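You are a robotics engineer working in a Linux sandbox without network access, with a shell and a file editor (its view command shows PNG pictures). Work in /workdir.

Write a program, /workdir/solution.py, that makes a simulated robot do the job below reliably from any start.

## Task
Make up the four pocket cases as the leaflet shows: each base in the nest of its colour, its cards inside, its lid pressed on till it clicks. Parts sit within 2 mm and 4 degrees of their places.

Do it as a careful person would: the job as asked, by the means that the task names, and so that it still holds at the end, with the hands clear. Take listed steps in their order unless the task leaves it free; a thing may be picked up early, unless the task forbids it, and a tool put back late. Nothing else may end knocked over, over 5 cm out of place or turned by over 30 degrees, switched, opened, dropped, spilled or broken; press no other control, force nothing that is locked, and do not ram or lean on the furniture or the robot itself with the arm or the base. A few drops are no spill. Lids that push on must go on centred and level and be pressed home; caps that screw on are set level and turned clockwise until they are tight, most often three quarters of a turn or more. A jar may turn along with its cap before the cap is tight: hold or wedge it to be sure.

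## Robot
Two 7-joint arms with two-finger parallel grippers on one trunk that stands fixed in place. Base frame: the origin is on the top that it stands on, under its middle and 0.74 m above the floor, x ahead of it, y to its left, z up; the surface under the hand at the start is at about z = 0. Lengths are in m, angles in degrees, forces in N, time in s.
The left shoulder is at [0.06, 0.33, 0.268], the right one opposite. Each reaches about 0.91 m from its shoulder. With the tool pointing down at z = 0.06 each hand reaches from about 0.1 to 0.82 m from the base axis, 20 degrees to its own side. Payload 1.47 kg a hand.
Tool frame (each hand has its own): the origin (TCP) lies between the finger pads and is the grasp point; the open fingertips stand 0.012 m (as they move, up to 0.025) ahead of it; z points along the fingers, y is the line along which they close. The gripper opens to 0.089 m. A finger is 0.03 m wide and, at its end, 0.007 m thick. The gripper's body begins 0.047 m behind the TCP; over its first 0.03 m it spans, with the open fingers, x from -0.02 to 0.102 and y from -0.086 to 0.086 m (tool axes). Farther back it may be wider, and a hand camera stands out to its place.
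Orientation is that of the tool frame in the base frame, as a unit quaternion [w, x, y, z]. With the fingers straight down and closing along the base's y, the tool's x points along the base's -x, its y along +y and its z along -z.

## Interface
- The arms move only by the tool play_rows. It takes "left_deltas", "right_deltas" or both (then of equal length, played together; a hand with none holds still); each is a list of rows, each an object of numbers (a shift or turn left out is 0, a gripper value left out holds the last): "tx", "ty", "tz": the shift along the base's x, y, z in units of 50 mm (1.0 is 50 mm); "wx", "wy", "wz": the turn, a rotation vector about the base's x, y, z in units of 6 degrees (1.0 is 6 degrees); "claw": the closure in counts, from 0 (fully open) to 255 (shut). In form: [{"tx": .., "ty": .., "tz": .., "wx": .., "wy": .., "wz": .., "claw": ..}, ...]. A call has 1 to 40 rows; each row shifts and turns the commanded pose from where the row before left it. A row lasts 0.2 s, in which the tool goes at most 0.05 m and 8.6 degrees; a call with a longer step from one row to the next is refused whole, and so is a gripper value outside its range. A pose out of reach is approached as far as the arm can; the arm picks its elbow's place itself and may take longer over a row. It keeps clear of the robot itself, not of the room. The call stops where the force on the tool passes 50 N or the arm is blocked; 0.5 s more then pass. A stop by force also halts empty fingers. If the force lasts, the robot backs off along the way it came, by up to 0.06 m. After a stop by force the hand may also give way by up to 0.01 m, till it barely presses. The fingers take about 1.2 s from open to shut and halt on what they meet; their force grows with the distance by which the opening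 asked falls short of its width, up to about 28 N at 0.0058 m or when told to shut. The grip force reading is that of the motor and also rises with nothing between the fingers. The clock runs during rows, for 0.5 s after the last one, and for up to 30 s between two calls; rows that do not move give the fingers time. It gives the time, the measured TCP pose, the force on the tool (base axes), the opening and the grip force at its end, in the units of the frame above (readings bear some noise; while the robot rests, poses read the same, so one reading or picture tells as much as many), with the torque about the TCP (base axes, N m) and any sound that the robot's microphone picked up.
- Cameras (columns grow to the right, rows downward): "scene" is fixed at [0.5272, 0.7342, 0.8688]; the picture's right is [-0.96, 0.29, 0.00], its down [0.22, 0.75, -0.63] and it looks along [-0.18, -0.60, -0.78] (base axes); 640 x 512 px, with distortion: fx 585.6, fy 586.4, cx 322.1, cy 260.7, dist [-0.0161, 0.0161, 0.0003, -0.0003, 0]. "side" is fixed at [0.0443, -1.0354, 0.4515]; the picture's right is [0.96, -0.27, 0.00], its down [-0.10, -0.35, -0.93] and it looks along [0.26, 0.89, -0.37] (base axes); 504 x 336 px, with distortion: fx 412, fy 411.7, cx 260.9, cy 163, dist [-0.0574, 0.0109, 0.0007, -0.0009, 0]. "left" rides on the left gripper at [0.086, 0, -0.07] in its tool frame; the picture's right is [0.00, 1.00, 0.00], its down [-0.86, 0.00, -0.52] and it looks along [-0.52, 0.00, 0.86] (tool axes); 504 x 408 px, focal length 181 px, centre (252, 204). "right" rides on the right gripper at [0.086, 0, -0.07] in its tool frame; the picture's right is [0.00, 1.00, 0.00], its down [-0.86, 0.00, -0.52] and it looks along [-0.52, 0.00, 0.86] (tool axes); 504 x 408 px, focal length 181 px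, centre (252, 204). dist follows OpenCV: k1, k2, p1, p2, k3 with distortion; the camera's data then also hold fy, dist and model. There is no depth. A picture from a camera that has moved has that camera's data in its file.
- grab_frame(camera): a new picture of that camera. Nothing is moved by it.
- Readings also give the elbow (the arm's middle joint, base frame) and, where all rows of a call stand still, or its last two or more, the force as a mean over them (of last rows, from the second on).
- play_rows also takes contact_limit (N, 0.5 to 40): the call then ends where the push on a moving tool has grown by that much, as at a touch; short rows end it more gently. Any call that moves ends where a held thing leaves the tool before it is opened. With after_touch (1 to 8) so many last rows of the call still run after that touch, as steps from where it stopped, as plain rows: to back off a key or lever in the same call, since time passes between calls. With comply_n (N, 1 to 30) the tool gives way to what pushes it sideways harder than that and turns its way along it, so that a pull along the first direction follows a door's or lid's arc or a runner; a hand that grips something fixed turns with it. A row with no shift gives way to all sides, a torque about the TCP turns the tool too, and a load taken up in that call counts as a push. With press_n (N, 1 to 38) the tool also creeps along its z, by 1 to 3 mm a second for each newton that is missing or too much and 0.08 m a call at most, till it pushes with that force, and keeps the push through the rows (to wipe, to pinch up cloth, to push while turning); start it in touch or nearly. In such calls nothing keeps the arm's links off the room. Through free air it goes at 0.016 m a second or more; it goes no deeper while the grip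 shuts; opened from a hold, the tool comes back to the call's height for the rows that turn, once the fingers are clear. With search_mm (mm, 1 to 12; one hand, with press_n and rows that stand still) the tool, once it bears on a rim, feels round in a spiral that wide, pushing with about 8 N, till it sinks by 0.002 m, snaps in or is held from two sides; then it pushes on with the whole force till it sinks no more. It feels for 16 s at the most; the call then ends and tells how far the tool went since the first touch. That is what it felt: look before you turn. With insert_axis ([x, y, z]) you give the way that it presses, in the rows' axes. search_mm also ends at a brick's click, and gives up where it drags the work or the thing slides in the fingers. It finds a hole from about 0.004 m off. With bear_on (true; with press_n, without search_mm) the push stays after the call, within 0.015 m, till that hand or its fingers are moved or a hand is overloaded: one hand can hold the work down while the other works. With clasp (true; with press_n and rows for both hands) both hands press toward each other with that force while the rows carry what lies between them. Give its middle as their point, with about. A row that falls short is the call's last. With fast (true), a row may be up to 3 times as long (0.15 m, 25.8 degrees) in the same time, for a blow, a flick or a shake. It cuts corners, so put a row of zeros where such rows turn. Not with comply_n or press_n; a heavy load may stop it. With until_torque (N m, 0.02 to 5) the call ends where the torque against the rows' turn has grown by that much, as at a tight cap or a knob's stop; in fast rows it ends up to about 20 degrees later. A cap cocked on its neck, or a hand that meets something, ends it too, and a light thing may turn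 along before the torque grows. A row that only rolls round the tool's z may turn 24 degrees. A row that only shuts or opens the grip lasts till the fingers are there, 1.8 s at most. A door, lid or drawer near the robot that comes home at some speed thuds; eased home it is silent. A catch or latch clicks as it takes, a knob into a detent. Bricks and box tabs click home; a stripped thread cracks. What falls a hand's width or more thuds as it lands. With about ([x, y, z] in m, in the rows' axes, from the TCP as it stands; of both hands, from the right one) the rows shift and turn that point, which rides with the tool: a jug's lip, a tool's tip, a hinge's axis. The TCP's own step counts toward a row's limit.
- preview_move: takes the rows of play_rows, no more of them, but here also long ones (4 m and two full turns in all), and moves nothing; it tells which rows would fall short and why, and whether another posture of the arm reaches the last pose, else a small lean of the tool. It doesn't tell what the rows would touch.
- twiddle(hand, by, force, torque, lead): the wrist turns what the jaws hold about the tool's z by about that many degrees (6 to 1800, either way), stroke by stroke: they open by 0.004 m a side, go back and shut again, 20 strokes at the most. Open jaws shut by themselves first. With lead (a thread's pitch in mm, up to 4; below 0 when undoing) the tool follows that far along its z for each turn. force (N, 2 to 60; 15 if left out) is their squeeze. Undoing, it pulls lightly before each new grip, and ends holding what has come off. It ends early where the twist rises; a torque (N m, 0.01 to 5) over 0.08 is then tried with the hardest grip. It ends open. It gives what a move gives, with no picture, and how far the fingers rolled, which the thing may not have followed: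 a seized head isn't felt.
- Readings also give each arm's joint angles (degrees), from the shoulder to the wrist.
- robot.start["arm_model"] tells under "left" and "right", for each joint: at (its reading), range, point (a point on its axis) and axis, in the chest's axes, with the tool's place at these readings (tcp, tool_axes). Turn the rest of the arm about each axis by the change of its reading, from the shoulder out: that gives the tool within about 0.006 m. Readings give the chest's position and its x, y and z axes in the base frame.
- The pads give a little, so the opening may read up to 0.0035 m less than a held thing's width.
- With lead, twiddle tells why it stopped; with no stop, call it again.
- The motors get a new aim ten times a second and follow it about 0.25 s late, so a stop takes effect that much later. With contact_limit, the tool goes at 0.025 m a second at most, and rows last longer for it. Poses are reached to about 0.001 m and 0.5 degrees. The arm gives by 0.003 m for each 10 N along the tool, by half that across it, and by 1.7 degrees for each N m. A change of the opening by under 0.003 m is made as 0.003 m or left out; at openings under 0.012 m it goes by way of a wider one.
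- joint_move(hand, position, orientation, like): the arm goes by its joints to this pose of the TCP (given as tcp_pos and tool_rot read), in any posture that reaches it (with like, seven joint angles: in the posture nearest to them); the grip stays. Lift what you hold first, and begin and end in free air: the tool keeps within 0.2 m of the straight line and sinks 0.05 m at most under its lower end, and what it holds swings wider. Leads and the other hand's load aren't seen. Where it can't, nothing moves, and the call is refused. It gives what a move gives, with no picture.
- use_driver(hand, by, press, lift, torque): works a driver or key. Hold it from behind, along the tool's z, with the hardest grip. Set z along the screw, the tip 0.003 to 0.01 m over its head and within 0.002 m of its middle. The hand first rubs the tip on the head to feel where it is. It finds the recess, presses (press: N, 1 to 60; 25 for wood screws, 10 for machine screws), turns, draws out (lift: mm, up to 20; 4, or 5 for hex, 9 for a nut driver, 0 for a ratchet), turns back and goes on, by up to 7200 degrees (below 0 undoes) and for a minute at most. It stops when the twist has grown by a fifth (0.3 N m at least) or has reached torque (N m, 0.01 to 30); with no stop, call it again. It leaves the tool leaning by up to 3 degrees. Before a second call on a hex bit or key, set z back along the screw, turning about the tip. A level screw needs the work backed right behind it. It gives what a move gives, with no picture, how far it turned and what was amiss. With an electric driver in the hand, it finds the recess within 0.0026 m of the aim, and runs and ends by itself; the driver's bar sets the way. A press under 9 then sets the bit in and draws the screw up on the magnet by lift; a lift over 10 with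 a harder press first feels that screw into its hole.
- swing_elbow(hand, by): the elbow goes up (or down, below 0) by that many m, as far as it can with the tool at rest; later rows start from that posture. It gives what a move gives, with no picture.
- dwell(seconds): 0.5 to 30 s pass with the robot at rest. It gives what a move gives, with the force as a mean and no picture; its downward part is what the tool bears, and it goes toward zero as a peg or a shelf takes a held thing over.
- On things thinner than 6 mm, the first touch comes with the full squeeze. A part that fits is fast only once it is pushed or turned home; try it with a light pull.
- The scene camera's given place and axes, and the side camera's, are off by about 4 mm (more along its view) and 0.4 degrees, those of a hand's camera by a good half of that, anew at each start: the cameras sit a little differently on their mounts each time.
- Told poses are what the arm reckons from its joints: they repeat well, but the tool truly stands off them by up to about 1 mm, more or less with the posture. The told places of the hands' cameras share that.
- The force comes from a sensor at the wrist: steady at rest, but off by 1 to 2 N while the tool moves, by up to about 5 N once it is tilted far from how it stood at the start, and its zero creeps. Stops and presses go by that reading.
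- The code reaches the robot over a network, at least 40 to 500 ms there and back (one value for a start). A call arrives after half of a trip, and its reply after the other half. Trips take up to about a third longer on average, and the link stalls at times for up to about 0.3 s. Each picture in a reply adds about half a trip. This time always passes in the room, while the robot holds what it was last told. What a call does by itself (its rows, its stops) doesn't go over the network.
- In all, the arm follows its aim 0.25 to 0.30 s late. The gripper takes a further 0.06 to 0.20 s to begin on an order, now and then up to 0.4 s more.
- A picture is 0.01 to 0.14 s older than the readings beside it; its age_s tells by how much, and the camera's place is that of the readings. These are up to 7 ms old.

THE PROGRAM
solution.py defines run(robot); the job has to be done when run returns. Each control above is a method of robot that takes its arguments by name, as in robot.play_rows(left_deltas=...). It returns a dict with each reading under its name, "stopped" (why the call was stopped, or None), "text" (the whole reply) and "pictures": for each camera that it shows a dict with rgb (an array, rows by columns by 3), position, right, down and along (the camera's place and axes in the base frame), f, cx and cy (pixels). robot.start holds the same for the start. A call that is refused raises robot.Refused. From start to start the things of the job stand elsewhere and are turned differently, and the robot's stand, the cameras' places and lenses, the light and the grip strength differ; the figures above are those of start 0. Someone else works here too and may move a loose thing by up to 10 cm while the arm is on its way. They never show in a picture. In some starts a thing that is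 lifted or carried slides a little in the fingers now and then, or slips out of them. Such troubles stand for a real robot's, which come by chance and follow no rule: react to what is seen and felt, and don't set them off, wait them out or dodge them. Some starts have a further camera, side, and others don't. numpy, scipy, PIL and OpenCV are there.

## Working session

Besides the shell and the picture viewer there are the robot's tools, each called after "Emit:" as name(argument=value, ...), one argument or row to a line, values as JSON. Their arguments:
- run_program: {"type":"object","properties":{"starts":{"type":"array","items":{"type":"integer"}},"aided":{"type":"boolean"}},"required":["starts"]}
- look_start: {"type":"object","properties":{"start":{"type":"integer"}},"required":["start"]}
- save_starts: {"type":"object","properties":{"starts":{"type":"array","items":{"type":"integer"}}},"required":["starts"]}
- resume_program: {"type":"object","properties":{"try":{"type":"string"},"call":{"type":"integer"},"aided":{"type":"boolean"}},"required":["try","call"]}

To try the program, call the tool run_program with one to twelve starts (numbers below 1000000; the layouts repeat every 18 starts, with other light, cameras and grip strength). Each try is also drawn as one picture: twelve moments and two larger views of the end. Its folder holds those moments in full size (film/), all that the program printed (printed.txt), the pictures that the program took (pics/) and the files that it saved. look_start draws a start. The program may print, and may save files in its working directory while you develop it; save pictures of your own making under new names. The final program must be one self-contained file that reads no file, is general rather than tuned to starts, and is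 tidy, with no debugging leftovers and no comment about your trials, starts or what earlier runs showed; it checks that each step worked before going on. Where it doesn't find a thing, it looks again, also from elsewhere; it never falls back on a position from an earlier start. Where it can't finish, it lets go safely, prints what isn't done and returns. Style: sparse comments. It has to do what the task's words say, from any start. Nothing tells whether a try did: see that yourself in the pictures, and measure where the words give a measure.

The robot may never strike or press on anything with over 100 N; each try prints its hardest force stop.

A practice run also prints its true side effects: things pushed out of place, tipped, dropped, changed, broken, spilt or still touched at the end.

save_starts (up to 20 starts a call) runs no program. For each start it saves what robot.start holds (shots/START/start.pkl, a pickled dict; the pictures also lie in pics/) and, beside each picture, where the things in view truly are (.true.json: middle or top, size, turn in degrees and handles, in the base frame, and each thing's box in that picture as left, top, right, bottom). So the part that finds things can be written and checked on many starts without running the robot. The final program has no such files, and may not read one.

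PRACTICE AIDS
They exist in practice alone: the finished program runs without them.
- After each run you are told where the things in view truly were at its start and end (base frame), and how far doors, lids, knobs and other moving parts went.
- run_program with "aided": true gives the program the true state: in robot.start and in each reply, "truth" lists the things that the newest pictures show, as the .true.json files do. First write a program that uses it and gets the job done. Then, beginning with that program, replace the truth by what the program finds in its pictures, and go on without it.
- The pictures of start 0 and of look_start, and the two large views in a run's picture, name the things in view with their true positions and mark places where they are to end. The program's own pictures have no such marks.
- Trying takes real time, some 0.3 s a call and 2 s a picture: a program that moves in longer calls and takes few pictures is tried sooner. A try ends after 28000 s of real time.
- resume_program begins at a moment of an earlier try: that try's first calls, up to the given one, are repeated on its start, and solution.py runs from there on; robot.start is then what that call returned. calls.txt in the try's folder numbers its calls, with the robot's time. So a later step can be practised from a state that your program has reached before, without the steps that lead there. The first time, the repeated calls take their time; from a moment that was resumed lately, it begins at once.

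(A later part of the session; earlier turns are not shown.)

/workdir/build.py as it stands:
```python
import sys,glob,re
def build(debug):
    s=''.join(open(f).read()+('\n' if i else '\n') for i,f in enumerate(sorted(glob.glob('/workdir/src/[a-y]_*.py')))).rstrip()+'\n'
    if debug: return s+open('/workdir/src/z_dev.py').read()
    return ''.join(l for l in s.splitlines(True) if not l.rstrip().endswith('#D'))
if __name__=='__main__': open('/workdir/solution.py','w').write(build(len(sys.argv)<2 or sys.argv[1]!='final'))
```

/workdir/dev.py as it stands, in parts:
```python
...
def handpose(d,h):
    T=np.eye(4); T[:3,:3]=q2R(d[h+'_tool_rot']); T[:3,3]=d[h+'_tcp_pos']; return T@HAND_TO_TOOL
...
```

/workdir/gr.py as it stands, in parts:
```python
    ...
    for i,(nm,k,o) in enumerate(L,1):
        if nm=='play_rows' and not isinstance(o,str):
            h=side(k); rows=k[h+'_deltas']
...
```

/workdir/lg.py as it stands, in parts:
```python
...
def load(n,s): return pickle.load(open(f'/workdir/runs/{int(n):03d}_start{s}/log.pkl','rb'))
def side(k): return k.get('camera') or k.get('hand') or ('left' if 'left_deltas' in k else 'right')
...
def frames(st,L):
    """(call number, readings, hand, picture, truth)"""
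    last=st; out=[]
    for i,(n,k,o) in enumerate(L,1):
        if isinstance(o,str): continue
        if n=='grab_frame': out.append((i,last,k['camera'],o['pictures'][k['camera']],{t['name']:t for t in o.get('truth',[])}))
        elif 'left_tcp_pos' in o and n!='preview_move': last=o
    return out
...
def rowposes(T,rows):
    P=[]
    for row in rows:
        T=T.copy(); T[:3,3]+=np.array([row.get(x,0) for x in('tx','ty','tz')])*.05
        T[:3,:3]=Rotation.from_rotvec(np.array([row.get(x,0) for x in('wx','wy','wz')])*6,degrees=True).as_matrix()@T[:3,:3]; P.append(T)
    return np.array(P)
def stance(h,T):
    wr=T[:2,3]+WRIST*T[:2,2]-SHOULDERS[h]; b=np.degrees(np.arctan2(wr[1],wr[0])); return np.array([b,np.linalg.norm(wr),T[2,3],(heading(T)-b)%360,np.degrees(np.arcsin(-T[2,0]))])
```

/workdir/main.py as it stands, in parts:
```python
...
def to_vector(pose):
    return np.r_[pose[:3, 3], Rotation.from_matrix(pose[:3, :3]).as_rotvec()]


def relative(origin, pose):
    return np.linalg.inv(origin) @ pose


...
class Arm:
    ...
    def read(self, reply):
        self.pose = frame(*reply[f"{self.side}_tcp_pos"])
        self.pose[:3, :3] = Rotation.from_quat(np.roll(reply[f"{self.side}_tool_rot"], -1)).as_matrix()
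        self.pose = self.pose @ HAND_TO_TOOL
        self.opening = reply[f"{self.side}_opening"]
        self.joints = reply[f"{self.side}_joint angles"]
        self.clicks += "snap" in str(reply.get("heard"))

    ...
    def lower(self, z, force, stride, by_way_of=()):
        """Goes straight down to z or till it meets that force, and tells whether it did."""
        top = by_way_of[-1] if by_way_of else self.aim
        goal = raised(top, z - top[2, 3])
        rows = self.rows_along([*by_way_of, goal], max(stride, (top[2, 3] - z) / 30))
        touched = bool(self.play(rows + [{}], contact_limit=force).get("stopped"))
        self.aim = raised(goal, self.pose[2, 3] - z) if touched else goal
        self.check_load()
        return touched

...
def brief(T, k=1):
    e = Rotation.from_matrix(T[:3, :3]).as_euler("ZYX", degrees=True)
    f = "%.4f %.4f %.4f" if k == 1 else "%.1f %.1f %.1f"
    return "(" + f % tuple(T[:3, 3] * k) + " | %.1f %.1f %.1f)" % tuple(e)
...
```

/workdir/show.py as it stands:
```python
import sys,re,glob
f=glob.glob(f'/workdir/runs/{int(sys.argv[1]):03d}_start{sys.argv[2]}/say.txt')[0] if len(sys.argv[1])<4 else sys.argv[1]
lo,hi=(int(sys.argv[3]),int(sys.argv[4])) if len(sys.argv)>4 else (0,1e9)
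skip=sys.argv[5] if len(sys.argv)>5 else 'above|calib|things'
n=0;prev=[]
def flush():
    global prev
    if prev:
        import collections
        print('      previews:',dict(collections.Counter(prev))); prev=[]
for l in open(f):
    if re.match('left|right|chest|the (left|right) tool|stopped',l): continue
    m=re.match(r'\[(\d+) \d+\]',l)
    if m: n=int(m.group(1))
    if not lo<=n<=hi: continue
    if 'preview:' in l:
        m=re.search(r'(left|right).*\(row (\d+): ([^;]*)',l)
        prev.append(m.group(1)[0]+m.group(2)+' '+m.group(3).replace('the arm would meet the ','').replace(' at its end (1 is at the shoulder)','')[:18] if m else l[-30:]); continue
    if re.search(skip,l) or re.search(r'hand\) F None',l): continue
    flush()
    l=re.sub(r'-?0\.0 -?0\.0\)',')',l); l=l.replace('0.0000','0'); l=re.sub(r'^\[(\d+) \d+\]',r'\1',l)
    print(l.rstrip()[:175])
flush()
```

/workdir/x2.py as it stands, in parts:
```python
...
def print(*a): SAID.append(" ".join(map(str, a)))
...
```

Emit:
run_program(
  starts=[4,6,9,10,12,16],
  aided=true,
)

```text
start 4: the program ran to its end; ended at 1982 s after 1312 calls; force stops 0; side effects: none; picture: runs/015_start4/film.png
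truly, at the start (base frame, m): red pocket case base middle [0.286, -0.354, 0.009], turned 102.0 degrees; white card pack middle [0.318, 0.182, 0.011], turned 50.0 degrees; blue pocket case base middle [0.148, -0.002, 0.009], turned -128.0 degrees; yellow card pack middle [0.425, -0.515, 0.011], turned -92.0 degrees; green pocket case base middle [0.43, 0.057, 0.009], turned 156.0 degrees; pink card pack middle [0.252, -0.46, 0.011], turned -85.0 degrees; black pocket case base middle [0.443, -0.343, 0.009], turned -177.0 degrees; teal card pack middle [0.357, 0.304, 0.011], turned -25.0 degrees; red pocket case lid middle [0.333, -0.624, 0.013], turned -164.0 degrees; blue pocket case lid middle [0.59, 0.26, 0.013], turned -125.0 degrees; green pocket case lid middle [0.143, 0.145, 0.013], turned 32.0 degrees; black pocket case lid middle [0.455, -0.673, 0.013], turned 7.0 degrees; leaflet middle [0.618, -0.14, 0.133], turned -95.0 degrees
truly, at the end (base frame, m): red pocket case base middle [0.417, -0.098, 0.018], turned 90.0 degrees; white card pack middle [0.417, -0.098, 0.026], turned -90.0 degrees; blue pocket case base middle [0.355, 0.026, 0.009], turned -113.0 degrees; yellow card pack middle [0.425, -0.515, 0.011], turned -92.0 degrees; green pocket case base middle [0.293, -0.107, 0.021], turned 89.0 degrees; pink card pack middle [0.292, -0.107, 0.028], turned -91.0 degrees; black pocket case base middle [0.293, -0.202, 0.018], turned 90.0 degrees; teal card pack middle [0.402, -0.04, 0.027], turned -87.0 degrees; red pocket case lid middle [0.45, 0.091, 0.013], turned -90.0 degrees; blue pocket case lid middle [0.59, 0.26, 0.013], turned -125.0 degrees; green pocket case lid middle [0.246, -0.018, 0.019], turned 128.0 degrees; black pocket case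 lid middle [0.455, -0.673, 0.013], turned 7.0 degrees; leaflet middle [0.618, -0.14, 0.133], turned -95.0 degrees

start 6: the program ran to its end; ended at 1372 s after 1065 calls; force stops 1, the hardest at 50 N; side effects: pocket lid blue is still touched; picture: runs/015_start6/film.png
truly, at the start (base frame, m): red pocket case base middle [0.162, -0.076, 0.009], turned -141.0 degrees; white card pack middle [0.499, 0.336, 0.011], turned -29.0 degrees; blue pocket case base middle [0.134, 0.158, 0.009], turned 86.0 degrees; yellow card pack middle [0.259, -0.377, 0.011], turned -34.0 degrees; green pocket case base middle [0.369, 0.262, 0.009], turned -88.0 degrees; pink card pack middle [0.226, -0.21, 0.011], turned 12.0 degrees; black pocket case base middle [0.439, -0.123, 0.009], turned 95.0 degrees; teal card pack middle [0.423, 0.577, 0.011], turned -96.0 degrees; red pocket case lid middle [0.428, -0.489, 0.013], turned -97.0 degrees; blue pocket case lid middle [0.456, 0.473, 0.013], turned -88.0 degrees; green pocket case lid middle [0.239, 0.376, 0.013], turned 162.0 degrees; black pocket case lid middle [0.382, -0.252, 0.013], turned 155.0 degrees; leaflet middle [0.65, -0.005, 0.133], turned -92.0 degrees
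truly, at the end (base frame, m): red pocket case base middle [0.416, 0.102, 0.018], turned -90.0 degrees; white card pack middle [0.417, 0.102, 0.025], turned -90.0 degrees; blue pocket case base middle [0.417, -0.001, 0.018], turned 90.0 degrees; yellow card pack middle [0.418, -0.001, 0.026], turned -90.0 degrees; green pocket case base middle [0.3, 0.202, 0.009], turned -78.0 degrees; pink card pack middle [0.226, -0.21, 0.011], turned 12.0 degrees; black pocket case base middle [0.293, -0.002, 0.018], turned 90.0 degrees; teal card pack middle [0.294, -0.003, 0.025], turned -90.0 degrees; red pocket case lid middle [0.416, 0.102, 0.027], turned -90.0 degrees; blue pocket case lid middle [0.119, 0.746, 0.121], turned 168.0 degrees; green pocket case lid middle [0.237, 0.377, 0.013], turned 162.0 degrees; black pocket case lid middle [0.315, -0.088, 0.016], turned -90.0 degrees; leaflet middle [0.65, -0.005, 0.133], turned -92.0 degrees

start 9: the program ran to its end; ended at 2073 s after 1429 calls; force stops 1, the hardest at 50 N; side effects: none; picture: runs/015_start9/film.png
truly, at the start (base frame, m): red pocket case base middle [0.193, -0.207, 0.009], turned 69.0 degrees; white card pack middle [0.429, 0.276, 0.011], turned 142.0 degrees; blue pocket case base middle [0.198, 0.108, 0.009], turned -58.0 degrees; yellow card pack middle [0.315, -0.364, 0.011], turned 71.0 degrees; green pocket case base middle [0.441, 0.143, 0.009], turned -123.0 degrees; pink card pack middle [0.158, -0.067, 0.011], turned -50.0 degrees; black pocket case base middle [0.415, -0.224, 0.009], turned -80.0 degrees; teal card pack middle [0.218, 0.288, 0.011], turned -111.0 degrees; red pocket case lid middle [0.356, -0.489, 0.013], turned 143.0 degrees; blue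 pocket case lid middle [0.423, 0.445, 0.013], turned 145.0 degrees; green pocket case lid middle [0.298, 0.483, 0.013], turned 8.0 degrees; black pocket case lid middle [0.541, -0.375, 0.013], turned -120.0 degrees; leaflet middle [0.649, 0.016, 0.133], turned -86.0 degrees
truly, at the end (base frame, m): red pocket case base middle [0.417, 0.003, 0.018], turned 90.0 degrees; white card pack middle [0.417, 0.003, 0.025], turned -90.0 degrees; blue pocket case base middle [0.417, -0.077, 0.022], turned -89.0 degrees; yellow card pack middle [0.421, -0.241, 0.011], turned -90.0 degrees; green pocket case base middle [0.293, 0.002, 0.018], turned -90.0 degrees; pink card pack middle [0.294, 0.002, 0.025], turned -90.0 degrees; black pocket case base middle [0.293, -0.102, 0.018], turned -90.0 degrees; teal card pack middle [0.306, -0.05, 0.026], turned -90.0 degrees; red pocket case lid middle [0.417, 0.003, 0.027], turned -90.0 degrees; blue pocket case lid middle [0.423, 0.445, 0.013], turned 145.0 degrees; green pocket case lid middle [0.15, -0.001, 0.013], turned -90.0 degrees; black pocket case lid middle [0.535, -0.373, 0.013], turned -120.0 degrees; leaflet middle [0.649, 0.016, 0.133], turned -86.0 degrees

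start 10: the program ran to its end; ended at 1165 s after 899 calls; force stops 0; side effects: none; picture: runs/015_start10/film.png
truly, at the start (base frame, m): red pocket case base middle [0.319, -0.392, 0.009], turned 175.0 degrees; white card pack middle [0.421, 0.132, 0.011], turned 118.0 degrees; blue pocket case base middle [0.316, 0.016, 0.009], turned -92.0 degrees; yellow card pack middle [0.423, -0.482, 0.011], turned -26.0 degrees; green pocket case base middle [0.171, -0.105, 0.009], turned 17.0 degrees; pink card pack middle [0.199, -0.443, 0.011], turned 36.0 degrees; black pocket case base middle [0.44, -0.338, 0.009], turned -96.0 degrees; teal card pack middle [0.297, 0.125, 0.011], turned -82.0 degrees; red pocket case lid middle [0.221, -0.598, 0.013], turned 132.0 degrees; blue pocket case lid middle [0.543, 0.307, 0.013], turned 28.0 degrees; green pocket case lid middle [0.12, 0.173, 0.013], turned -71.0 degrees; black pocket case lid middle [0.399, -0.64, 0.013], turned 41.0 degrees; leaflet middle [0.643, -0.082, 0.133], turned -87.0 degrees
truly, at the end (base frame, m): red pocket case base middle [0.418, -0.098, 0.018], turned -90.0 degrees; white card pack middle [0.417, -0.098, 0.025], turned -90.0 degrees; blue pocket case base middle [0.418, -0.201, 0.018], turned -90.0 degrees; yellow card pack middle [0.418, -0.201, 0.026], turned -90.0 degrees; green pocket case base middle [0.207, -0.086, 0.018], turned -53.0 degrees; pink card pack middle [0.199, -0.443, 0.011], turned 36.0 degrees; black pocket case base middle [0.487, -0.32, 0.009], turned -73.0 degrees; teal card pack middle [0.297, 0.125, 0.011], turned -82.0 degrees; red pocket case lid middle [0.418, -0.098, 0.027], turned -90.0 degrees; blue pocket case lid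 middle [0.379, -0.074, 0.039], turned -45.0 degrees; green pocket case lid middle [0.121, 0.172, 0.013], turned -72.0 degrees; black pocket case lid middle [0.398, -0.641, 0.013], turned 41.0 degrees

start 12: the program ran to its end; ended at 1467 s after 1059 calls; force stops 0; side effects: none; picture: runs/015_start12/film.png
truly, at the start (base frame, m): red pocket case base middle [0.556, -0.323, 0.009], turned -89.0 degrees; white card pack middle [0.428, 0.365, 0.011], turned 174.0 degrees; blue pocket case base middle [0.163, 0.165, 0.009], turned 140.0 degrees; yellow card pack middle [0.304, -0.035, 0.011], turned -26.0 degrees; green pocket case base middle [0.29, 0.435, 0.009], turned -166.0 degrees; pink card pack middle [0.124, 0.022, 0.011], turned -53.0 degrees; black pocket case base middle [0.439, -0.083, 0.009], turned -33.0 degrees; teal card pack middle [0.198, 0.473, 0.011], turned 174.0 degrees; red pocket case lid middle [0.104, -0.193, 0.013], turned -172.0 degrees; blue pocket case lid middle [0.423, 0.524, 0.013], turned -64.0 degrees; green pocket case lid middle [0.362, 0.629, 0.013], turned 101.0 degrees; black pocket case lid middle [0.302, -0.179, 0.013], turned 112.0 degrees; leaflet middle [0.64, 0.12, 0.133], turned -92.0 degrees
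truly, at the end (base frame, m): red pocket case base middle [0.417, 0.202, 0.018], turned -90.0 degrees; white card pack middle [0.417, 0.202, 0.026], turned -91.0 degrees; blue pocket case base middle [0.417, 0.098, 0.018], turned 90.0 degrees; yellow card pack middle [0.425, -0.036, 0.021], turned -75.0 degrees; green pocket case base middle [0.293, 0.202, 0.018], turned 90.0 degrees; pink card pack middle [0.294, 0.203, 0.026], turned -90.0 degrees; black pocket case base middle [0.348, -0.022, 0.009], turned 75.0 degrees; teal card pack middle [0.198, 0.473, 0.011], turned 174.0 degrees; red pocket case lid middle [0.45, -0.031, 0.041], turned -119.0 degrees; blue pocket case lid middle [0.423, 0.524, 0.013], turned -64.0 degrees; green pocket case lid middle [0.322, 0.292, 0.015], turned 94.0 degrees; black pocket case lid middle [0.299, -0.173, 0.013], turned 116.0 degrees; leaflet middle [0.64, 0.12, 0.133], turned -92.0 degrees

start 16: the program ran to its end; ended at 536 s after 410 calls; force stops 0; side effects: none; picture: runs/015_start16/film.png
truly, at the start (base frame, m): red pocket case base middle [0.108, 0.077, 0.009], turned -98.0 degrees; white card pack middle [0.459, 0.482, 0.011], turned -113.0 degrees; blue pocket case base middle [0.239, 0.306, 0.009], turned 73.0 degrees; yellow card pack middle [0.291, -0.313, 0.011], turned 121.0 degrees; green pocket case base middle [0.429, 0.343, 0.009], turned 8.0 degrees; pink card pack middle [0.292, -0.158, 0.011], turned 161.0 degrees; black pocket case base middle [0.44, -0.096, 0.009], turned -126.0 degrees; teal card pack middle [0.337, 0.446, 0.011], turned -17.0 degrees; red pocket case lid middle [0.154, -0.2, 0.013], turned -148.0 degrees; blue pocket case lid middle [0.436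, 0.638, 0.013], turned 36.0 degrees; green pocket case lid middle [0.185, 0.507, 0.013], turned -137.0 degrees; black pocket case lid middle [0.472, -0.316, 0.013], turned 168.0 degrees; leaflet middle [0.638, 0.276, 0.133], turned -93.0 degrees
truly, at the end (base frame, m): red pocket case base middle [0.417, 0.202, 0.018], turned -90.0 degrees; white card pack middle [0.459, 0.482, 0.011], turned -113.0 degrees; blue pocket case base middle [0.153, 0.154, 0.009], turned 87.0 degrees; yellow card pack middle [0.291, -0.313, 0.011], turned 121.0 degrees; green pocket case base middle [0.429, 0.343, 0.009], turned 8.0 degrees; pink card pack middle [0.292, -0.158, 0.011], turned 161.0 degrees; black pocket case base middle [0.158, 0.091, 0.009], turned -90.0 degrees; teal card pack middle [0.337, 0.446, 0.011], turned -17.0 degrees; red pocket case lid middle [0.154, -0.2, 0.013], turned -148.0 degrees; blue pocket case lid middle [0.436, 0.638, 0.013], turned 36.0 degrees; green pocket case lid middle [0.185, 0.507, 0.013], turned -137.0 degrees; black pocket case lid middle [0.472, -0.316, 0.013], turned 168.0 degrees
```

```bash
cd /workdir && python3 build.py; for s in 4 6 9 10 12 16; do grep -h "DROP" runs/015_start$s/say.txt | sed "s/pocket case //; s/card //; s/^\[[0-9]* [0-9]*\] DROP/$s/" | cut -c1-150; done
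```

```text
4 red base 3 [0.366, -0.291, 0.018] 11 [0.059, 0.099, 0.017] short -0.000 w 0.0591 0.0591 -> z 0.009 tilt 0
4 red base 3 [0.368, -0.274, 0.024] 2 [0.059, 0.099, 0.017] short -0.000 w 0.0548 0.0548 -> z 0.009 tilt 0
4 blue base 3 [0.277, -0.049, 0.023] 0 [0.059, 0.099, 0.017] short -0.000 w 0.0548 0.0548 -> z 0.009 tilt 0
4 green base 3 [0.329, -0.066, 0.032] 12 [0.059, 0.099, 0.017] short 0.000 w 0.0591 0.0591 -> z 0.009 tilt 0
4 green base 3 [0.277, -0.056, 0.023] 0 [0.059, 0.099, 0.017] short 0.001 w 0.0548 0.0548 -> z 0.009 tilt 0
4 black base 3 [0.41, -0.304, 0.016] 8 [0.059, 0.099, 0.017] short -0.000 w 0.0578 0.0578 -> z 0.009 tilt 0
4 black base 3 [0.402, -0.294, 0.017] 9 [0.059, 0.099, 0.017] short -0.000 w 0.0578 0.0578 -> z 0.009 tilt 0
4 pink pack 3 [0.354, -0.303, 0.014] 6 [0.05, 0.09, 0.022] short 0.000 w 0.0512 0.0512 -> z 0.011 tilt 0
4 pink pack 3 [0.325, -0.146, 0.031] 16 [0.05, 0.09, 0.022] short 0.000 w 0.0535 0.0535 -> z 0.011 tilt 0
4 white pack 3 [0.42, -0.085, 0.04] 19 [0.05, 0.09, 0.022] short -0.000 w 0.0545 0.0541 -> z 0.011 tilt 0
4 red lid 3 [0.353, -0.298, 0.02] 15 [0.059, 0.099, 0.025] short -0.000 w 0.0634 0.0634 -> z 0.013 tilt 0
4 red lid 3 [0.426, -0.178, 0.027] 0 [0.059, 0.099, 0.025] short -0.000 w 0.0597 0.0597 -> z 0.013 tilt 0
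6 red base 3 [0.166, -0.07, 0.009] 0 [0.059, 0.099, 0.017] flat
6 red base 3 [0.262, 0.023, 0.023] 0 [0.059, 0.099, 0.017] short -0.000 w 0.0547 0.0547 -> z 0.009 tilt 0
6 black base 3 [0.335, -0.026, 0.023] 0 [0.059, 0.099, 0.017] short -0.000 w 0.0547 0.0547 -> z 0.009 tilt 0
6 black base 3 [0.165, -0.07, 0.009] 0 [0.059, 0.099, 0.017] flat
6 blue base 3 [0.31, 0.085, 0.023] 0 [0.059, 0.099, 0.017] short 0.000 w 0.0547 0.0547 -> z 0.009 tilt 0
6 green base 3 [0.328, 0.179, 0.017] 15 [0.059, 0.099, 0.017] short -0.001 w 0.0592 0.0592 -> z 0.009 tilt 0
6 teal pack 3 [0.373, 0.078, 0.037] 0 [0.05, 0.09, 0.022] short -0.000 w 0.0500 0.0500 -> z 0.011 tilt 0
6 white pack 3 [0.427, 0.117, 0.038] 0 [0.05, 0.09, 0.022] short -0.000 w 0.0500 0.0500 -> z 0.011 tilt 0
6 yellow pack 3 [0.439, -0.26, 0.026] 23 [0.05, 0.09, 0.022] short -0.000 w 0.0553 0.0547 -> z 0.011 tilt 0
6 yellow pack 3 [0.443, -0.098, 0.011] 0 [0.05, 0.09, 0.022] flat
6 black lid 3 [0.374, -0.134, 0.013] 0 [0.059, 0.099, 0.025] flat
6 red lid 3 [0.325, -0.007, 0.049] 0 [0.059, 0.099, 0.025] short -0.000 w 0.0597 0.0597 -> z 0.013 tilt 0
6 red lid 3 [0.302, 0.088, 0.027] 0 [0.059, 0.099, 0.025] short 0.000 w 0.0597 0.0597 -> z 0.013 tilt 0
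6 blue lid 3 [0.347, 0.24, 0.022] 20 [0.059, 0.099, 0.025] short -0.000 w 0.0644 0.0644 -> z 0.013 tilt 0
9 blue base 3 [0.344, -0.043, 0.023] 0 [0.059, 0.099, 0.017] short -0.001 w 0.0548 0.0548 -> z 0.009 tilt 0
9 blue base 3 [0.335, 0.105, 0.011] 5 [0.059, 0.099, 0.017] short -0.000 w 0.0552 0.0552 -> z 0.009 tilt 0
9 green base 3 [0.337, 0.033, 0.023] 0 [0.059, 0.099, 0.017] short -0.000 w 0.0548 0.0548 -> z 0.009 tilt 0
9 green base 3 [0.304, 0.08, 0.016] 16 [0.059, 0.099, 0.017] short 0.000 w 0.0588 0.0588 -> z 0.009 tilt 0
9 red base 3 [0.358, -0.057, 0.03] 15 [0.059, 0.099, 0.017] short 0.000 w 0.0588 0.0588 -> z 0.009 tilt 0
9 black base 3 [0.372, -0.176, 0.017] 18 [0.059, 0.099, 0.017] short -0.000 w 0.0576 0.0576 -> z 0.009 tilt 0
9 black base 3 [0.407, -0.211, 0.011] 5 [0.059, 0.099, 0.017] short -0.000 w 0.0552 0.0552 -> z 0.009 tilt 0
9 yellow pack 3 [0.413, -0.198, 0.019] 9 [0.05, 0.09, 0.022] short 0.000 w 0.0512 0.0512 -> z 0.011 tilt 0
9 yellow pack 3 [0.416, -0.131, 0.032] 17 [0.05, 0.09, 0.022] short -0.000 w 0.0536 0.0536 -> z 0.011 tilt 0
9 pink pack 3 [0.199, -0.037, 0.02] 10 [0.05, 0.09, 0.022] short 0.000 w 0.0508 0.0508 -> z 0.011 tilt 0
9 pink pack 3 [0.219, -0.005, 0.027] 22 [0.05, 0.09, 0.022] short -0.000 w 0.0499 0.0499 -> z 0.011 tilt 0
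9 white pack 3 [0.44, 0.075, 0.025] 18 [0.05, 0.09, 0.022] short -0.000 w 0.0499 0.0499 -> z 0.011 tilt 0
9 green lid 3 [0.393, 0.343, 0.013] 0 [0.059, 0.099, 0.025] flat
9 red lid 3 [0.462, -0.102, 0.036] 16 [0.059, 0.099, 0.025] short -0.000 w 0.0636 0.0636 -> z 0.013 tilt 0
10 red base 3 [0.417, -0.14, 0.023] 0 [0.059, 0.099, 0.017] short 0.000 w 0.0548 0.0548 -> z 0.009 tilt 0
10 black base 3 [0.427, -0.291, 0.009] 0 [0.059, 0.099, 0.017] flat
10 blue base 3 [0.411, -0.154, 0.028] 14 [0.059, 0.099, 0.017] short -0.000 w 0.0591 0.0591 -> z 0.009 tilt 0
10 yellow pack 3 [0.429, -0.275, 0.02] 18 [0.05, 0.09, 0.022] short -0.001 w 0.0541 0.0535 -> z 0.011 tilt 0
10 yellow pack 3 [0.415, -0.277, 0.019] 18 [0.05, 0.09, 0.022] short -0.000 w 0.0541 0.0541 -> z 0.011 tilt 0
10 white pack 3 [0.435, -0.023, 0.024] 18 [0.05, 0.09, 0.022] short 0.000 w 0.0541 0.0541 -> z 0.011 tilt 0
10 white pack 3 [0.422, 0.004, 0.018] 9 [0.05, 0.09, 0.022] short -0.001 w 0.0515 0.0515 -> z 0.011 tilt 0
10 red lid 3 [0.46, -0.28, 0.032] 7 [0.059, 0.099, 0.025] short 0.000 w 0.0604 0.0604 -> z 0.013 tilt 0
10 red lid 3 [0.378, -0.317, 0.013] 0 [0.059, 0.099, 0.025] flat
10 blue lid 3 [0.285, 0.013, 0.013] 0 [0.059, 0.099, 0.025] flat
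12 black base 3 [0.335, 0.063, 0.023] 0 [0.059, 0.099, 0.017] short -0.000 w 0.0548 0.0548 -> z 0.009 tilt 0
12 red base 3 [0.344, -0.237, 0.009] 0 [0.059, 0.099, 0.017] flat
12 red base 3 [0.462, 0.058, 0.023] 0 [0.059, 0.099, 0.017] short 0.000 w 0.0548 0.0548 -> z 0.009 tilt 0
12 blue base 3 [0.374, 0.118, 0.023] 0 [0.059, 0.099, 0.017] short -0.001 w 0.0548 0.0548 -> z 0.009 tilt 0
12 blue base 3 [0.238, 0.146, 0.023] 0 [0.059, 0.099, 0.017] short -0.000 w 0.0548 0.0548 -> z 0.009 tilt 0
12 green base 3 [0.313, 0.25, 0.023] 0 [0.059, 0.099, 0.017] short -0.000 w 0.0548 0.0548 -> z 0.009 tilt 0
12 green base 3 [0.319, 0.332, 0.009] 0 [0.059, 0.099, 0.017] flat
12 pink pack 3 [0.197, 0.065, 0.019] 10 [0.05, 0.09, 0.022] short 0.000 w 0.0512 0.0512 -> z 0.011 tilt 0
12 pink pack 3 [0.251, 0.136, 0.025] 0 [0.05, 0.09, 0.022] short 0.001 w 0.0500 0.0500 -> z 0.011 tilt 0
12 white pack 3 [0.433, 0.272, 0.024] 20 [0.05, 0.09, 0.022] short -0.000 w 0.0545 0.0540 -> z 0.011 tilt 0
12 white pack 3 [0.44, 0.278, 0.019] 20 [0.05, 0.09, 0.022] short -0.000 w 0.0540 0.0540 -> z 0.011 tilt 0
12 yellow pack 3 [0.407, 0.022, 0.02] 16 [0.05, 0.09, 0.022] short 0.000 w 0.0536 0.0536 -> z 0.023 tilt 14
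12 red lid 3 [0.296, -0.023, 0.021] 17 [0.059, 0.099, 0.025] short 0.000 w 0.0636 0.0636 -> z 0.013 tilt 0
12 red lid 3 [0.371, 0.145, 0.043] 8 [0.059, 0.099, 0.025] short -0.000 w 0.0616 0.0616 -> z 0.041 tilt 12
16 red base 3 [0.217, 0.153, 0.02] 12 [0.059, 0.099, 0.017] short -0.000 w 0.0592 0.0592 -> z 0.009 tilt 0
16 red base 3 [0.21, 0.18, 0.018] 12 [0.059, 0.099, 0.017] short 0.000 w 0.0592 0.0592 -> z 0.009 tilt 0
16 black base 3 [0.327, 0.062, 0.023] 0 [0.059, 0.099, 0.017] short 0.000 w 0.0547 0.0547 -> z 0.009 tilt 0
16 black base 3 [0.335, 0.048, 0.023] 0 [0.059, 0.099, 0.017] short -0.000 w 0.0547 0.0547 -> z 0.009 tilt 0
16 blue base 3 [0.288, 0.276, 0.018] 14 [0.059, 0.099, 0.017] short 0.000 w 0.0592 0.0592 -> z 0.009 tilt 0
16 blue base 3 [0.284, 0.162, 0.023] 0 [0.059, 0.099, 0.017] short -0.000 w 0.0547 0.0547 -> z 0.009 tilt 0
```

```bash
cd /workdir && for s in 4 6 9 10 12 16; do echo "-- $s"; grep -v "^\[" runs/015_start$s/say.txt | grep -v ": x$" | uniq -c | cut -c1-120; done; python3 show.py 15 16 230 420 'above|calib|CRUDE|DROP|lookout' | head -50
```

```text
-- 4
      1 blue base: it slipped out of the fingers
      7 blue base: the fingers didn't shut on it
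      1 green base: it slipped out of the fingers
      2 white card pack: the right arm didn't get there
      1 white card pack: it couldn't be approached
      1 white card pack: the fingers didn't shut on it
      1 white card pack: it didn't go in
      1 teal card pack: the left arm didn't get there
      1 teal card pack: it wasn't found
      1 green lid: the left arm didn't get there
      8 green lid: the fingers didn't shut on it
      1 red lid: it has shifted in the fingers
      6 red lid: it didn't go in
-- 6
      1 blue base: it slipped out of the fingers
      1 green base: the left arm didn't get there
      7 green base: the fingers didn't shut on it
      1 teal card pack: the left arm didn't get there
      1 white card pack: the left arm didn't get there
      2 yellow card pack: the arm didn't get down to it
      1 black lid: the right arm didn't get there
      7 black lid: neither hand can take it
      1 blue lid: the left arm didn't get there
      1 blue lid: it wasn't found
-- 9
      1 red base: the left arm didn't get there
      3 red base: the fingers didn't shut on it
      7 yellow card pack: it didn't go in
      1 teal card pack: the left arm didn't get there
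      1 teal card pack: it wasn't found
      2 green lid: the left arm didn't get there
      6 green lid: it didn't go in
      1 red lid: the right arm didn't get there
-- 10
      1 green base: it slipped out of the fingers
      8 green base: the fingers didn't shut on it
      8 black base: the fingers didn't shut on it
      1 yellow card pack: it didn't go in
      1 blue lid: the right arm didn't get there
      1 blue lid: it wasn't found
-- 12
      1 black base: the right arm didn't get there
      1 black base: it couldn't be approached
      2 black base: the fingers didn't shut on it
      4 black base: it couldn't be approached
      3 red base: the fingers met something
      1 yellow card pack: abandoned
      1 green lid: the left arm didn't get there
      8 green lid: the fingers didn't shut on it
      1 red lid: abandoned
-- 16
      1 blue base: the fingers didn't shut on it
      6 blue base: the right arm didn't get there
      9 green base: the right arm didn't get there
      9 teal card pack: the right arm didn't get there
      9 white card pack: the right arm didn't get there
blue base: x
232 == base blue
233 plan right (0.1497 0.1506 -0.0001 | -32.2 ) grip (0.0 0.0 29.3 | 0.0 ) 0.075 turn 0 ev -3.7 w 3.7 [ 79.43   0.49 248.36]
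240   in hand 0.0547 (-0.0 0.1 -0.2 | -0.2 0.1 -0.0) sup 0.84 sc 0.73
blue base: x
264 == base blue
265 plan right (0.1502 0.1535 -0.0002 | 0.7 ) grip (-36.5 5.3 33.5 | 160.0 45.0 0.0) 0.089 turn None ev -4.4 w 4.5 [101.51   0.56  59.18]
      previews: {"r10 robot's body": 1}
269 plan right (0.1488 0.1535 -0 | 0.7 ) grip (-36.5 5.3 33.5 | 160.0 45.0 0.0) 0.089 turn None ev -9.0 w 4.2 [101.65   0.56  59.06]
blue base: the fingers didn't shut on it
275 == base blue
blue base: the right arm didn't get there
282 == base blue
blue base: the right arm didn't get there
286 == base blue
blue base: the right arm didn't get there
290 == base blue
blue base: the right arm didn't get there
294 == base blue
blue base: the right arm didn't get there
298 == base blue
blue base: the right arm didn't get there
302 == base green
green base: the right arm didn't get there
306 == base green
green base: the right arm didn't get there
310 == base green
green base: the right arm didn't get there
314 == base green
green base: the right arm didn't get there
318 == base green
green base: the right arm didn't get there
322 == base green
green base: the right arm didn't get there
326 == base green
green base: the right arm didn't get there
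330 == base green
green base: the right arm didn't get there
334 == base green
green base: the right arm didn't get there
338 == card pack black
teal card pack: the right arm didn't get there
342 == card pack black
teal card pack: the right arm didn't get there
346 == card pack black
teal card pack: the right arm didn't get there
350 == card pack black
teal card pack: the right arm didn't get there
354 == card pack black
teal card pack: the right arm didn't get there
```

```bash
cd /workdir && cat > fs2.py <<'E'
from lg import *
import re
n=sys.argv[1]
for s in map(int,sys.argv[2:]):
    st,L=load(n,s); last=st; shown=0
    for i,(nm,k,o) in enumerate(L,1):
        if isinstance(o,str): print(s,i,nm,'REFUSED',o[:150]); continue
        if nm=='play_rows':
            h=side(k); rows=k[h+'_deltas']; T0=handpose(last,h); T1=handpose(o,h); G=rowposes(T0,rows)[-1]; m=to_vector(relative(G,T1))
            if ('contact_limit' not in k and (np.linalg.norm(m[:3])>.004 or np.linalg.norm(m[3:])>2*DEG or o.get('stopped'))) and 'left the tool' not in str(o.get('stopped')) and shown<7:
                shown+=1
                print(s,i,h,len(rows),'from',stance(h,T0).round(2),'to',stance(h,G).round(2),'miss',(np.linalg.norm(m[:3])*1000).round(1),(np.linalg.norm(m[3:])/DEG).round(1),'j',np.round(o[h+'_joint angles']).astype(int),str(o.get('stopped'))[:60],'|',re.sub(r'\s+',' ',o['text'].split('time_s')[0])[:170])
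        if 'left_tcp_pos' in o and nm!='preview_move': last=o
E
python3 fs2.py 15 16 4 6 9 10 12 | cut -c1-330
```

```text
16 279 right 34 from [101.61   0.56   0.08  59.06  45.02] to [-78.02   0.42   0.15  59.31   0.02] miss 876.4 167.9 j [ 94  29  -7 107 -35  71 138] None | 
16 281 right 34 from [101.76   0.56   0.08  58.62  45.02] to [-78.     0.42   0.15  59.09  -0.  ] miss 876.5 168.1 j [ 93  30  -6 106 -35  71 139] None | 
16 283 right 34 from [101.9    0.56   0.08  58.49  45.13] to [-78.     0.42   0.15  58.57  -0.  ] miss 876.0 168.3 j [ 94  30  -7 106 -34  71 139] None | 
16 285 right 34 from [101.9    0.56   0.08  58.43  44.85] to [-78.     0.42   0.15  58.57  -0.  ] miss 875.4 167.9 j [ 93  30  -6 107 -34  71 139] None | 
16 287 right 34 from [102.06   0.56   0.08  58.23  45.12] to [-78.     0.42   0.15  58.27   0.  ] miss 874.9 168.1 j [ 93  29  -6 107 -35  70 140] None | 
16 289 right 34 from [102.1    0.56   0.08  58.03  45.28] to [-78.     0.42   0.15  58.27  -0.  ] miss 877.5 168.8 j [ 94  30  -7 106 -34  71 139] None | 
16 291 right 40 from [102.19   0.56   0.08  57.7   45.47] to [-78.     0.42   0.15  58.02   0.  ] miss 890.7 174.5 j [ 99  20  -3  98 -35  89 131] None | 
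4 560 right 1 from [ 38.04   0.49   0.04 321.73   0.23] to [ 38.04   0.49   0.04 321.73   0.23] miss 9.8 1.0 j [  42   20   -4  125    3   35 -145] None | 
4 562 right 3 from [ 38.16   0.49   0.1  322.18  -0.11] to [ 37.84   0.49   0.05 322.4   -0.35] miss 9.9 0.6 j [  40   19   -3  124    3   36 -144] None | 
4 564 right 2 from [ 37.68   0.49   0.06 322.55  -0.12] to [ 37.68   0.49   0.1  322.55  -0.12] miss 12.3 0.7 j [  40   14   -2  123    2   42 -144] None | 
4 703 left 1 from [-47.38   0.5    0.05 241.39  -0.01] to [-47.38   0.5    0.05 241.39  -0.01] miss 8.6 1.4 j [ 45  19   2 122  -2  38  62] None | 
4 929 left 1 from [-61.45   0.41   0.05  74.42   0.14] to [-61.45   0.41   0.05  74.42   0.14] miss 9.5 0.6 j [  59    7    2  140   -1   32 -104] None | 
4 943 left 1 from [-60.23   0.38   0.03 100.11   0.15] to [-60.23   0.38   0.03 100.11   0.15] miss 6.8 1.3 j [ 54   7   6 147  -2  25 -79] None | 
4 945 left 2 from [-60.2    0.38   0.03  99.93   0.36] to [-60.2    0.38   0.08  99.93   0.36] miss 7.3 1.4 j [ 53   0   7 146   0  34 -79] None | 
6 294 left 1 from [-29.66   0.28   0.03 209.77  -0.23] to [-29.66   0.28   0.03 209.77  -0.23] miss 6.0 0.7 j [ 22 -10   8 167   5  23  26] None | 
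6 295 left 3 from [-29.52   0.28   0.04 209.29   0.  ] to [-29.52   0.28   0.1  209.29   0.  ] miss 6.0 0.7 j [ 22 -23   8 165   5  39  26] None | 
6 308 left 1 from [-29.9    0.28   0.03 192.65   0.24] to [-29.9    0.28   0.03 192.65   0.24] miss 5.9 1.3 j [ 24 -10   6 167   4  23  10] None | 
6 310 left 2 from [-29.17   0.28   0.03 193.07   0.34] to [-29.17   0.28   0.08 193.07   0.34] miss 5.1 1.4 j [ 25 -20   6 166   4  34  10] None | 
6 333 left 1 from [-29.47   0.28   0.03 224.06  -0.11] to [-29.47   0.28   0.03 224.06  -0.11] miss 6.6 1.0 j [ 17 -11  14 167   8  22  38] None | 
6 335 left 2 from [-28.98   0.28   0.04 222.53  -0.3 ] to [-28.98   0.28   0.08 222.53  -0.3 ] miss 7.0 1.1 j [ 18 -21  14 166   9  34  38] None | 
6 345 left 1 from [-30.09   0.27   0.03 233.4    0.09] to [-30.09   0.27   0.03 233.4    0.09] miss 4.6 0.7 j [ 15 -11  17 168   9  22  46] None | 
9 261 left 1 from [-64.49   0.58   0.03  65.63  -0.11] to [-64.49   0.58   0.03  65.63  -0.11] miss 4.4 0.1 j [  64   36    0  101    0   44 -114] None | 
9 262 left 3 from [-64.47   0.58   0.03  65.61  -0.11] to [-64.47   0.58   0.09  65.61  -0.11] miss 4.4 0.2 j [  64   30    1  100   -1   50 -114] None | 
9 282 right 1 from [ 28.41   0.28   0.03 135.15  -0.13] to [ 28.41   0.28   0.03 135.15  -0.13] miss 6.0 0.9 j [ 15 -10  15 166   8  23  39] None | 
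9 284 right 2 from [ 27.89   0.28   0.03 136.59  -0.08] to [ 27.89   0.28   0.08 136.59  -0.08] miss 5.8 0.9 j [ 16 -20  14 165   9  34  38] None | 
9 303 right 1 from [ 27.16   0.29   0.03 123.3   -0.03] to [ 27.16   0.29   0.03 123.3   -0.03] miss 4.7 0.8 j [ 11  -9  18 166   8  23  51] None | 
9 305 right 2 from [ 26.68   0.29   0.03 125.08  -0.03] to [ 26.68   0.29   0.08 125.08  -0.03] miss 6.3 1.6 j [ 12 -19  17 164  10  34  50] None | 
9 346 right 1 from [ 26.08   0.35   0.04 156.1   -0.23] to [ 26.08   0.35   0.04 156.1   -0.23] miss 1.6 0.2 j [ 24   1   2 154   0  25  24] stopped in row 1 (right hand): the force on the tool passed  | 
10 67 right 1 from [ 58.62   0.27   0.03 184.72   0.1 ] to [ 58.62   0.27   0.03 184.72   0.1 ] miss 6.6 0.8 j [ 57 -12   2 169  -1  23  -3] None | 
10 69 right 2 from [ 59.     0.27   0.04 184.08   0.29] to [ 59.     0.27   0.08 184.08   0.29] miss 6.8 1.0 j [ 58 -23   1 168   1  34  -5] None | 
10 89 right 1 from [ 58.42   0.28   0.03 165.37  -0.28] to [ 58.42   0.28   0.03 165.37  -0.28] miss 5.5 1.3 j [ 54 -11   6 168   0  23  16] None | 
10 91 right 2 from [ 59.17   0.28   0.04 164.26   0.28] to [ 59.17   0.28   0.08 164.26   0.28] miss 6.5 0.9 j [ 55 -21   5 167   3  34  13] None | 
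10 234 right 1 from [  5.85   0.37   0.03 158.41  -0.  ] to [  5.85   0.37   0.03 158.41  -0.  ] miss 6.0 1.1 j [  3   4   3 150   1  25  20] None | 
10 236 right 2 from [  5.48   0.37   0.04 159.59   0.51] to [  5.48   0.37   0.08 159.59   0.51] miss 6.8 0.9 j [  3  -3   3 149   0  33  21] None | 
10 255 right 1 from [  5.34   0.37   0.03 158.22  -0.34] to [  5.34   0.37   0.03 158.22  -0.34] miss 6.6 1.3 j [  3   5   2 149   1  25  20] None | 
12 111 right 1 from [ 47.74   0.45   0.03 299.16  -0.1 ] to [ 47.74   0.45   0.03 299.16  -0.1 ] miss 4.2 0.6 j [  53   16   -5  134    3   30 -122] None | 
12 112 right 3 from [ 47.61   0.45   0.03 299.64  -0.28] to [ 47.61   0.45   0.09 299.64  -0.28] miss 4.3 0.6 j [  53    8   -5  132    1   40 -120] None | 
12 872 left 1 from [-11.32   0.27   0.04 191.43  -0.  ] to [-11.32   0.27   0.04 191.43  -0.  ] miss 9.0 0.9 j [  4 -17  10 169   5  28   9] None | 
12 886 left 1 from [ -8.78   0.29   0.03 207.78   0.02] to [ -8.78   0.29   0.03 207.78   0.02] miss 5.6 0.8 j [ -2  -8  11 165   5  22  23] None | 
12 888 left 2 from [ -7.76   0.29   0.03 205.26   0.32] to [ -7.76   0.29   0.08 205.26   0.32] miss 6.8 1.4 j [ -1 -17  11 164   6  34  23] None | 
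12 898 left 1 from [ -8.14   0.28   0.03 208.54  -0.11] to [ -8.14   0.28   0.03 208.54  -0.11] miss 4.1 1.1 j [ -2 -10  11 167   5  22  24] None | 
12 900 left 2 from [ -8.04   0.28   0.03 206.8    0.09] to [ -8.04   0.28   0.08 206.8    0.09] miss 4.8 1.5 j [ -1 -20  11 166   6  34  24] None | 
```

```bash
cd /workdir && python3 - <<'E'
from lg import *
st,L=load(15,16)
for i in range(264,283):
    nm,k,o=L[i-1]
    h=side(k)
    if nm=='play_rows':
        t=o['text']; import re
        lines=[l for l in t.splitlines() if not re.match(r'(left|right)_|time_s|chest',l)]
        print(i,nm,h,len(k[h+'_deltas']),{a:b for a,b in k.items() if 'deltas' not in a},brief(handpose(o,h)),o[h+'_opening'],o[h+'_ft_force'],o[h+'_elbow'],' '.join(lines)[:420])
    else: print(i,nm,h,(o if isinstance(o,str) else o.get('text',''))[:200] if nm!='grab_frame' else '')
print(brief(handpose(L[278][2],'left')),L[278][2]['left_elbow'])
E
```

```text
264 grab_frame right 
265 preview_move right every row is in reach
266 play_rows right 8 {} (0.1137 0.1581 0.0787 | 160.5 45.0 -0.1) 0.0887 [-0.7, -0.7, -0.1] [0.0138, -0.1342, 0.4868] right joints allow a turn about the tool's z of: [10.0, -70.0]
267 grab_frame right 
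268 preview_move right right hand would fall short: row 10 (row 10: the arm would meet the robot's body; short by 0.012 m and 0.0 degrees; no clear posture reaches the last pose from here; it does with the tool turned by [1
269 preview_move right every row is in reach
270 play_rows right 2 {} (0.1127 0.1583 0.0785 | 160.6 45.0 0.1) 0.0887 [-0.6, -0.7, -0.3] [0.0138, -0.1342, 0.4868] right joints allow a turn about the tool's z of: [10.0, -70.0]
271 grab_frame right 
272 preview_move right every row is in reach
273 play_rows right 2 {} (0.1117 0.1581 0.0397 | 160.6 45.0 0.1) 0.0887 [-0.5, -0.7, 0.0] [0.015, -0.1171, 0.471] right joints allow a turn about the tool's z of: [0.0, -70.0]
274 play_rows right 3 {'contact_limit': 4} (0.1118 0.1581 0.0338 | 160.6 45.0 0.1) 0.0887 [-0.6, -0.4, 0.0] [0.0139, -0.114, 0.468] right joints allow a turn about the tool's z of: [0.0, -70.0]
275 play_rows right 1 {} (0.1117 0.1584 0.0347 | 160.4 45.1 -0.3) 0.0588 [-0.6, -0.1, 2.4] [0.014, -0.1149, 0.4679] right joints allow a turn about the tool's z of: [0.0, -70.0]
276 play_rows right 1 {} (0.1129 0.1579 0.0337 | 161.0 45.1 0.5) 0.0707 [-0.7, -0.6, -0.4] [0.015, -0.1139, 0.468] right joints allow a turn about the tool's z of: [0.0, -70.0]
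277 play_rows right 2 {} (0.1122 0.1580 0.0792 | 161.0 45.0 0.5) 0.0707 [-0.8, -0.5, -0.2] [0.018, -0.133, 0.4868] right joints allow a turn about the tool's z of: [20.0, -70.0]
278 grab_frame right 
279 play_rows right 34 {} (0.2081 0.1308 0.0839 | 148.4 41.8 0.1) 0.0707 [-0.8, -0.6, -0.4] [0.0539, -0.141, 0.4981] right hand out of reach, approached as far as the arm can: row 3 (row 3: the arm would meet the other arm; short by 0.031 m and 4.0 degrees) right joints allow a turn about the tool's z of: [40.0, -330.0]
280 play_rows right 4 {} (0.1107 0.1576 0.0777 | 160.5 45.0 0.1) 0.0707 [-0.8, -0.7, 0.0] [0.0189, -0.1321, 0.487] right joints allow a turn about the tool's z of: [20.0, -70.0]
281 play_rows right 34 {} (0.2071 0.1311 0.0832 | 148.4 42.0 0.3) 0.0707 [-0.5, -0.8, -0.1] [0.056, -0.139, 0.4968] right hand out of reach, approached as far as the arm can: row 3 (row 3: the arm would meet the other arm; short by 0.031 m and 4.0 degrees) right joints allow a turn about the tool's z of: [0.0, -330.0]
282 play_rows right 4 {} (0.1097 0.1573 0.0768 | 160.5 45.1 0.1) 0.0707 [-0.4, -0.8, -0.2] [0.02, -0.131, 0.486] right joints allow a turn about the tool's z of: [20.0, -70.0]
(0.1478 0.7409 0.1502 | 10.8 0.2 0.1) [0.0651, 0.3648, 0.564]
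```

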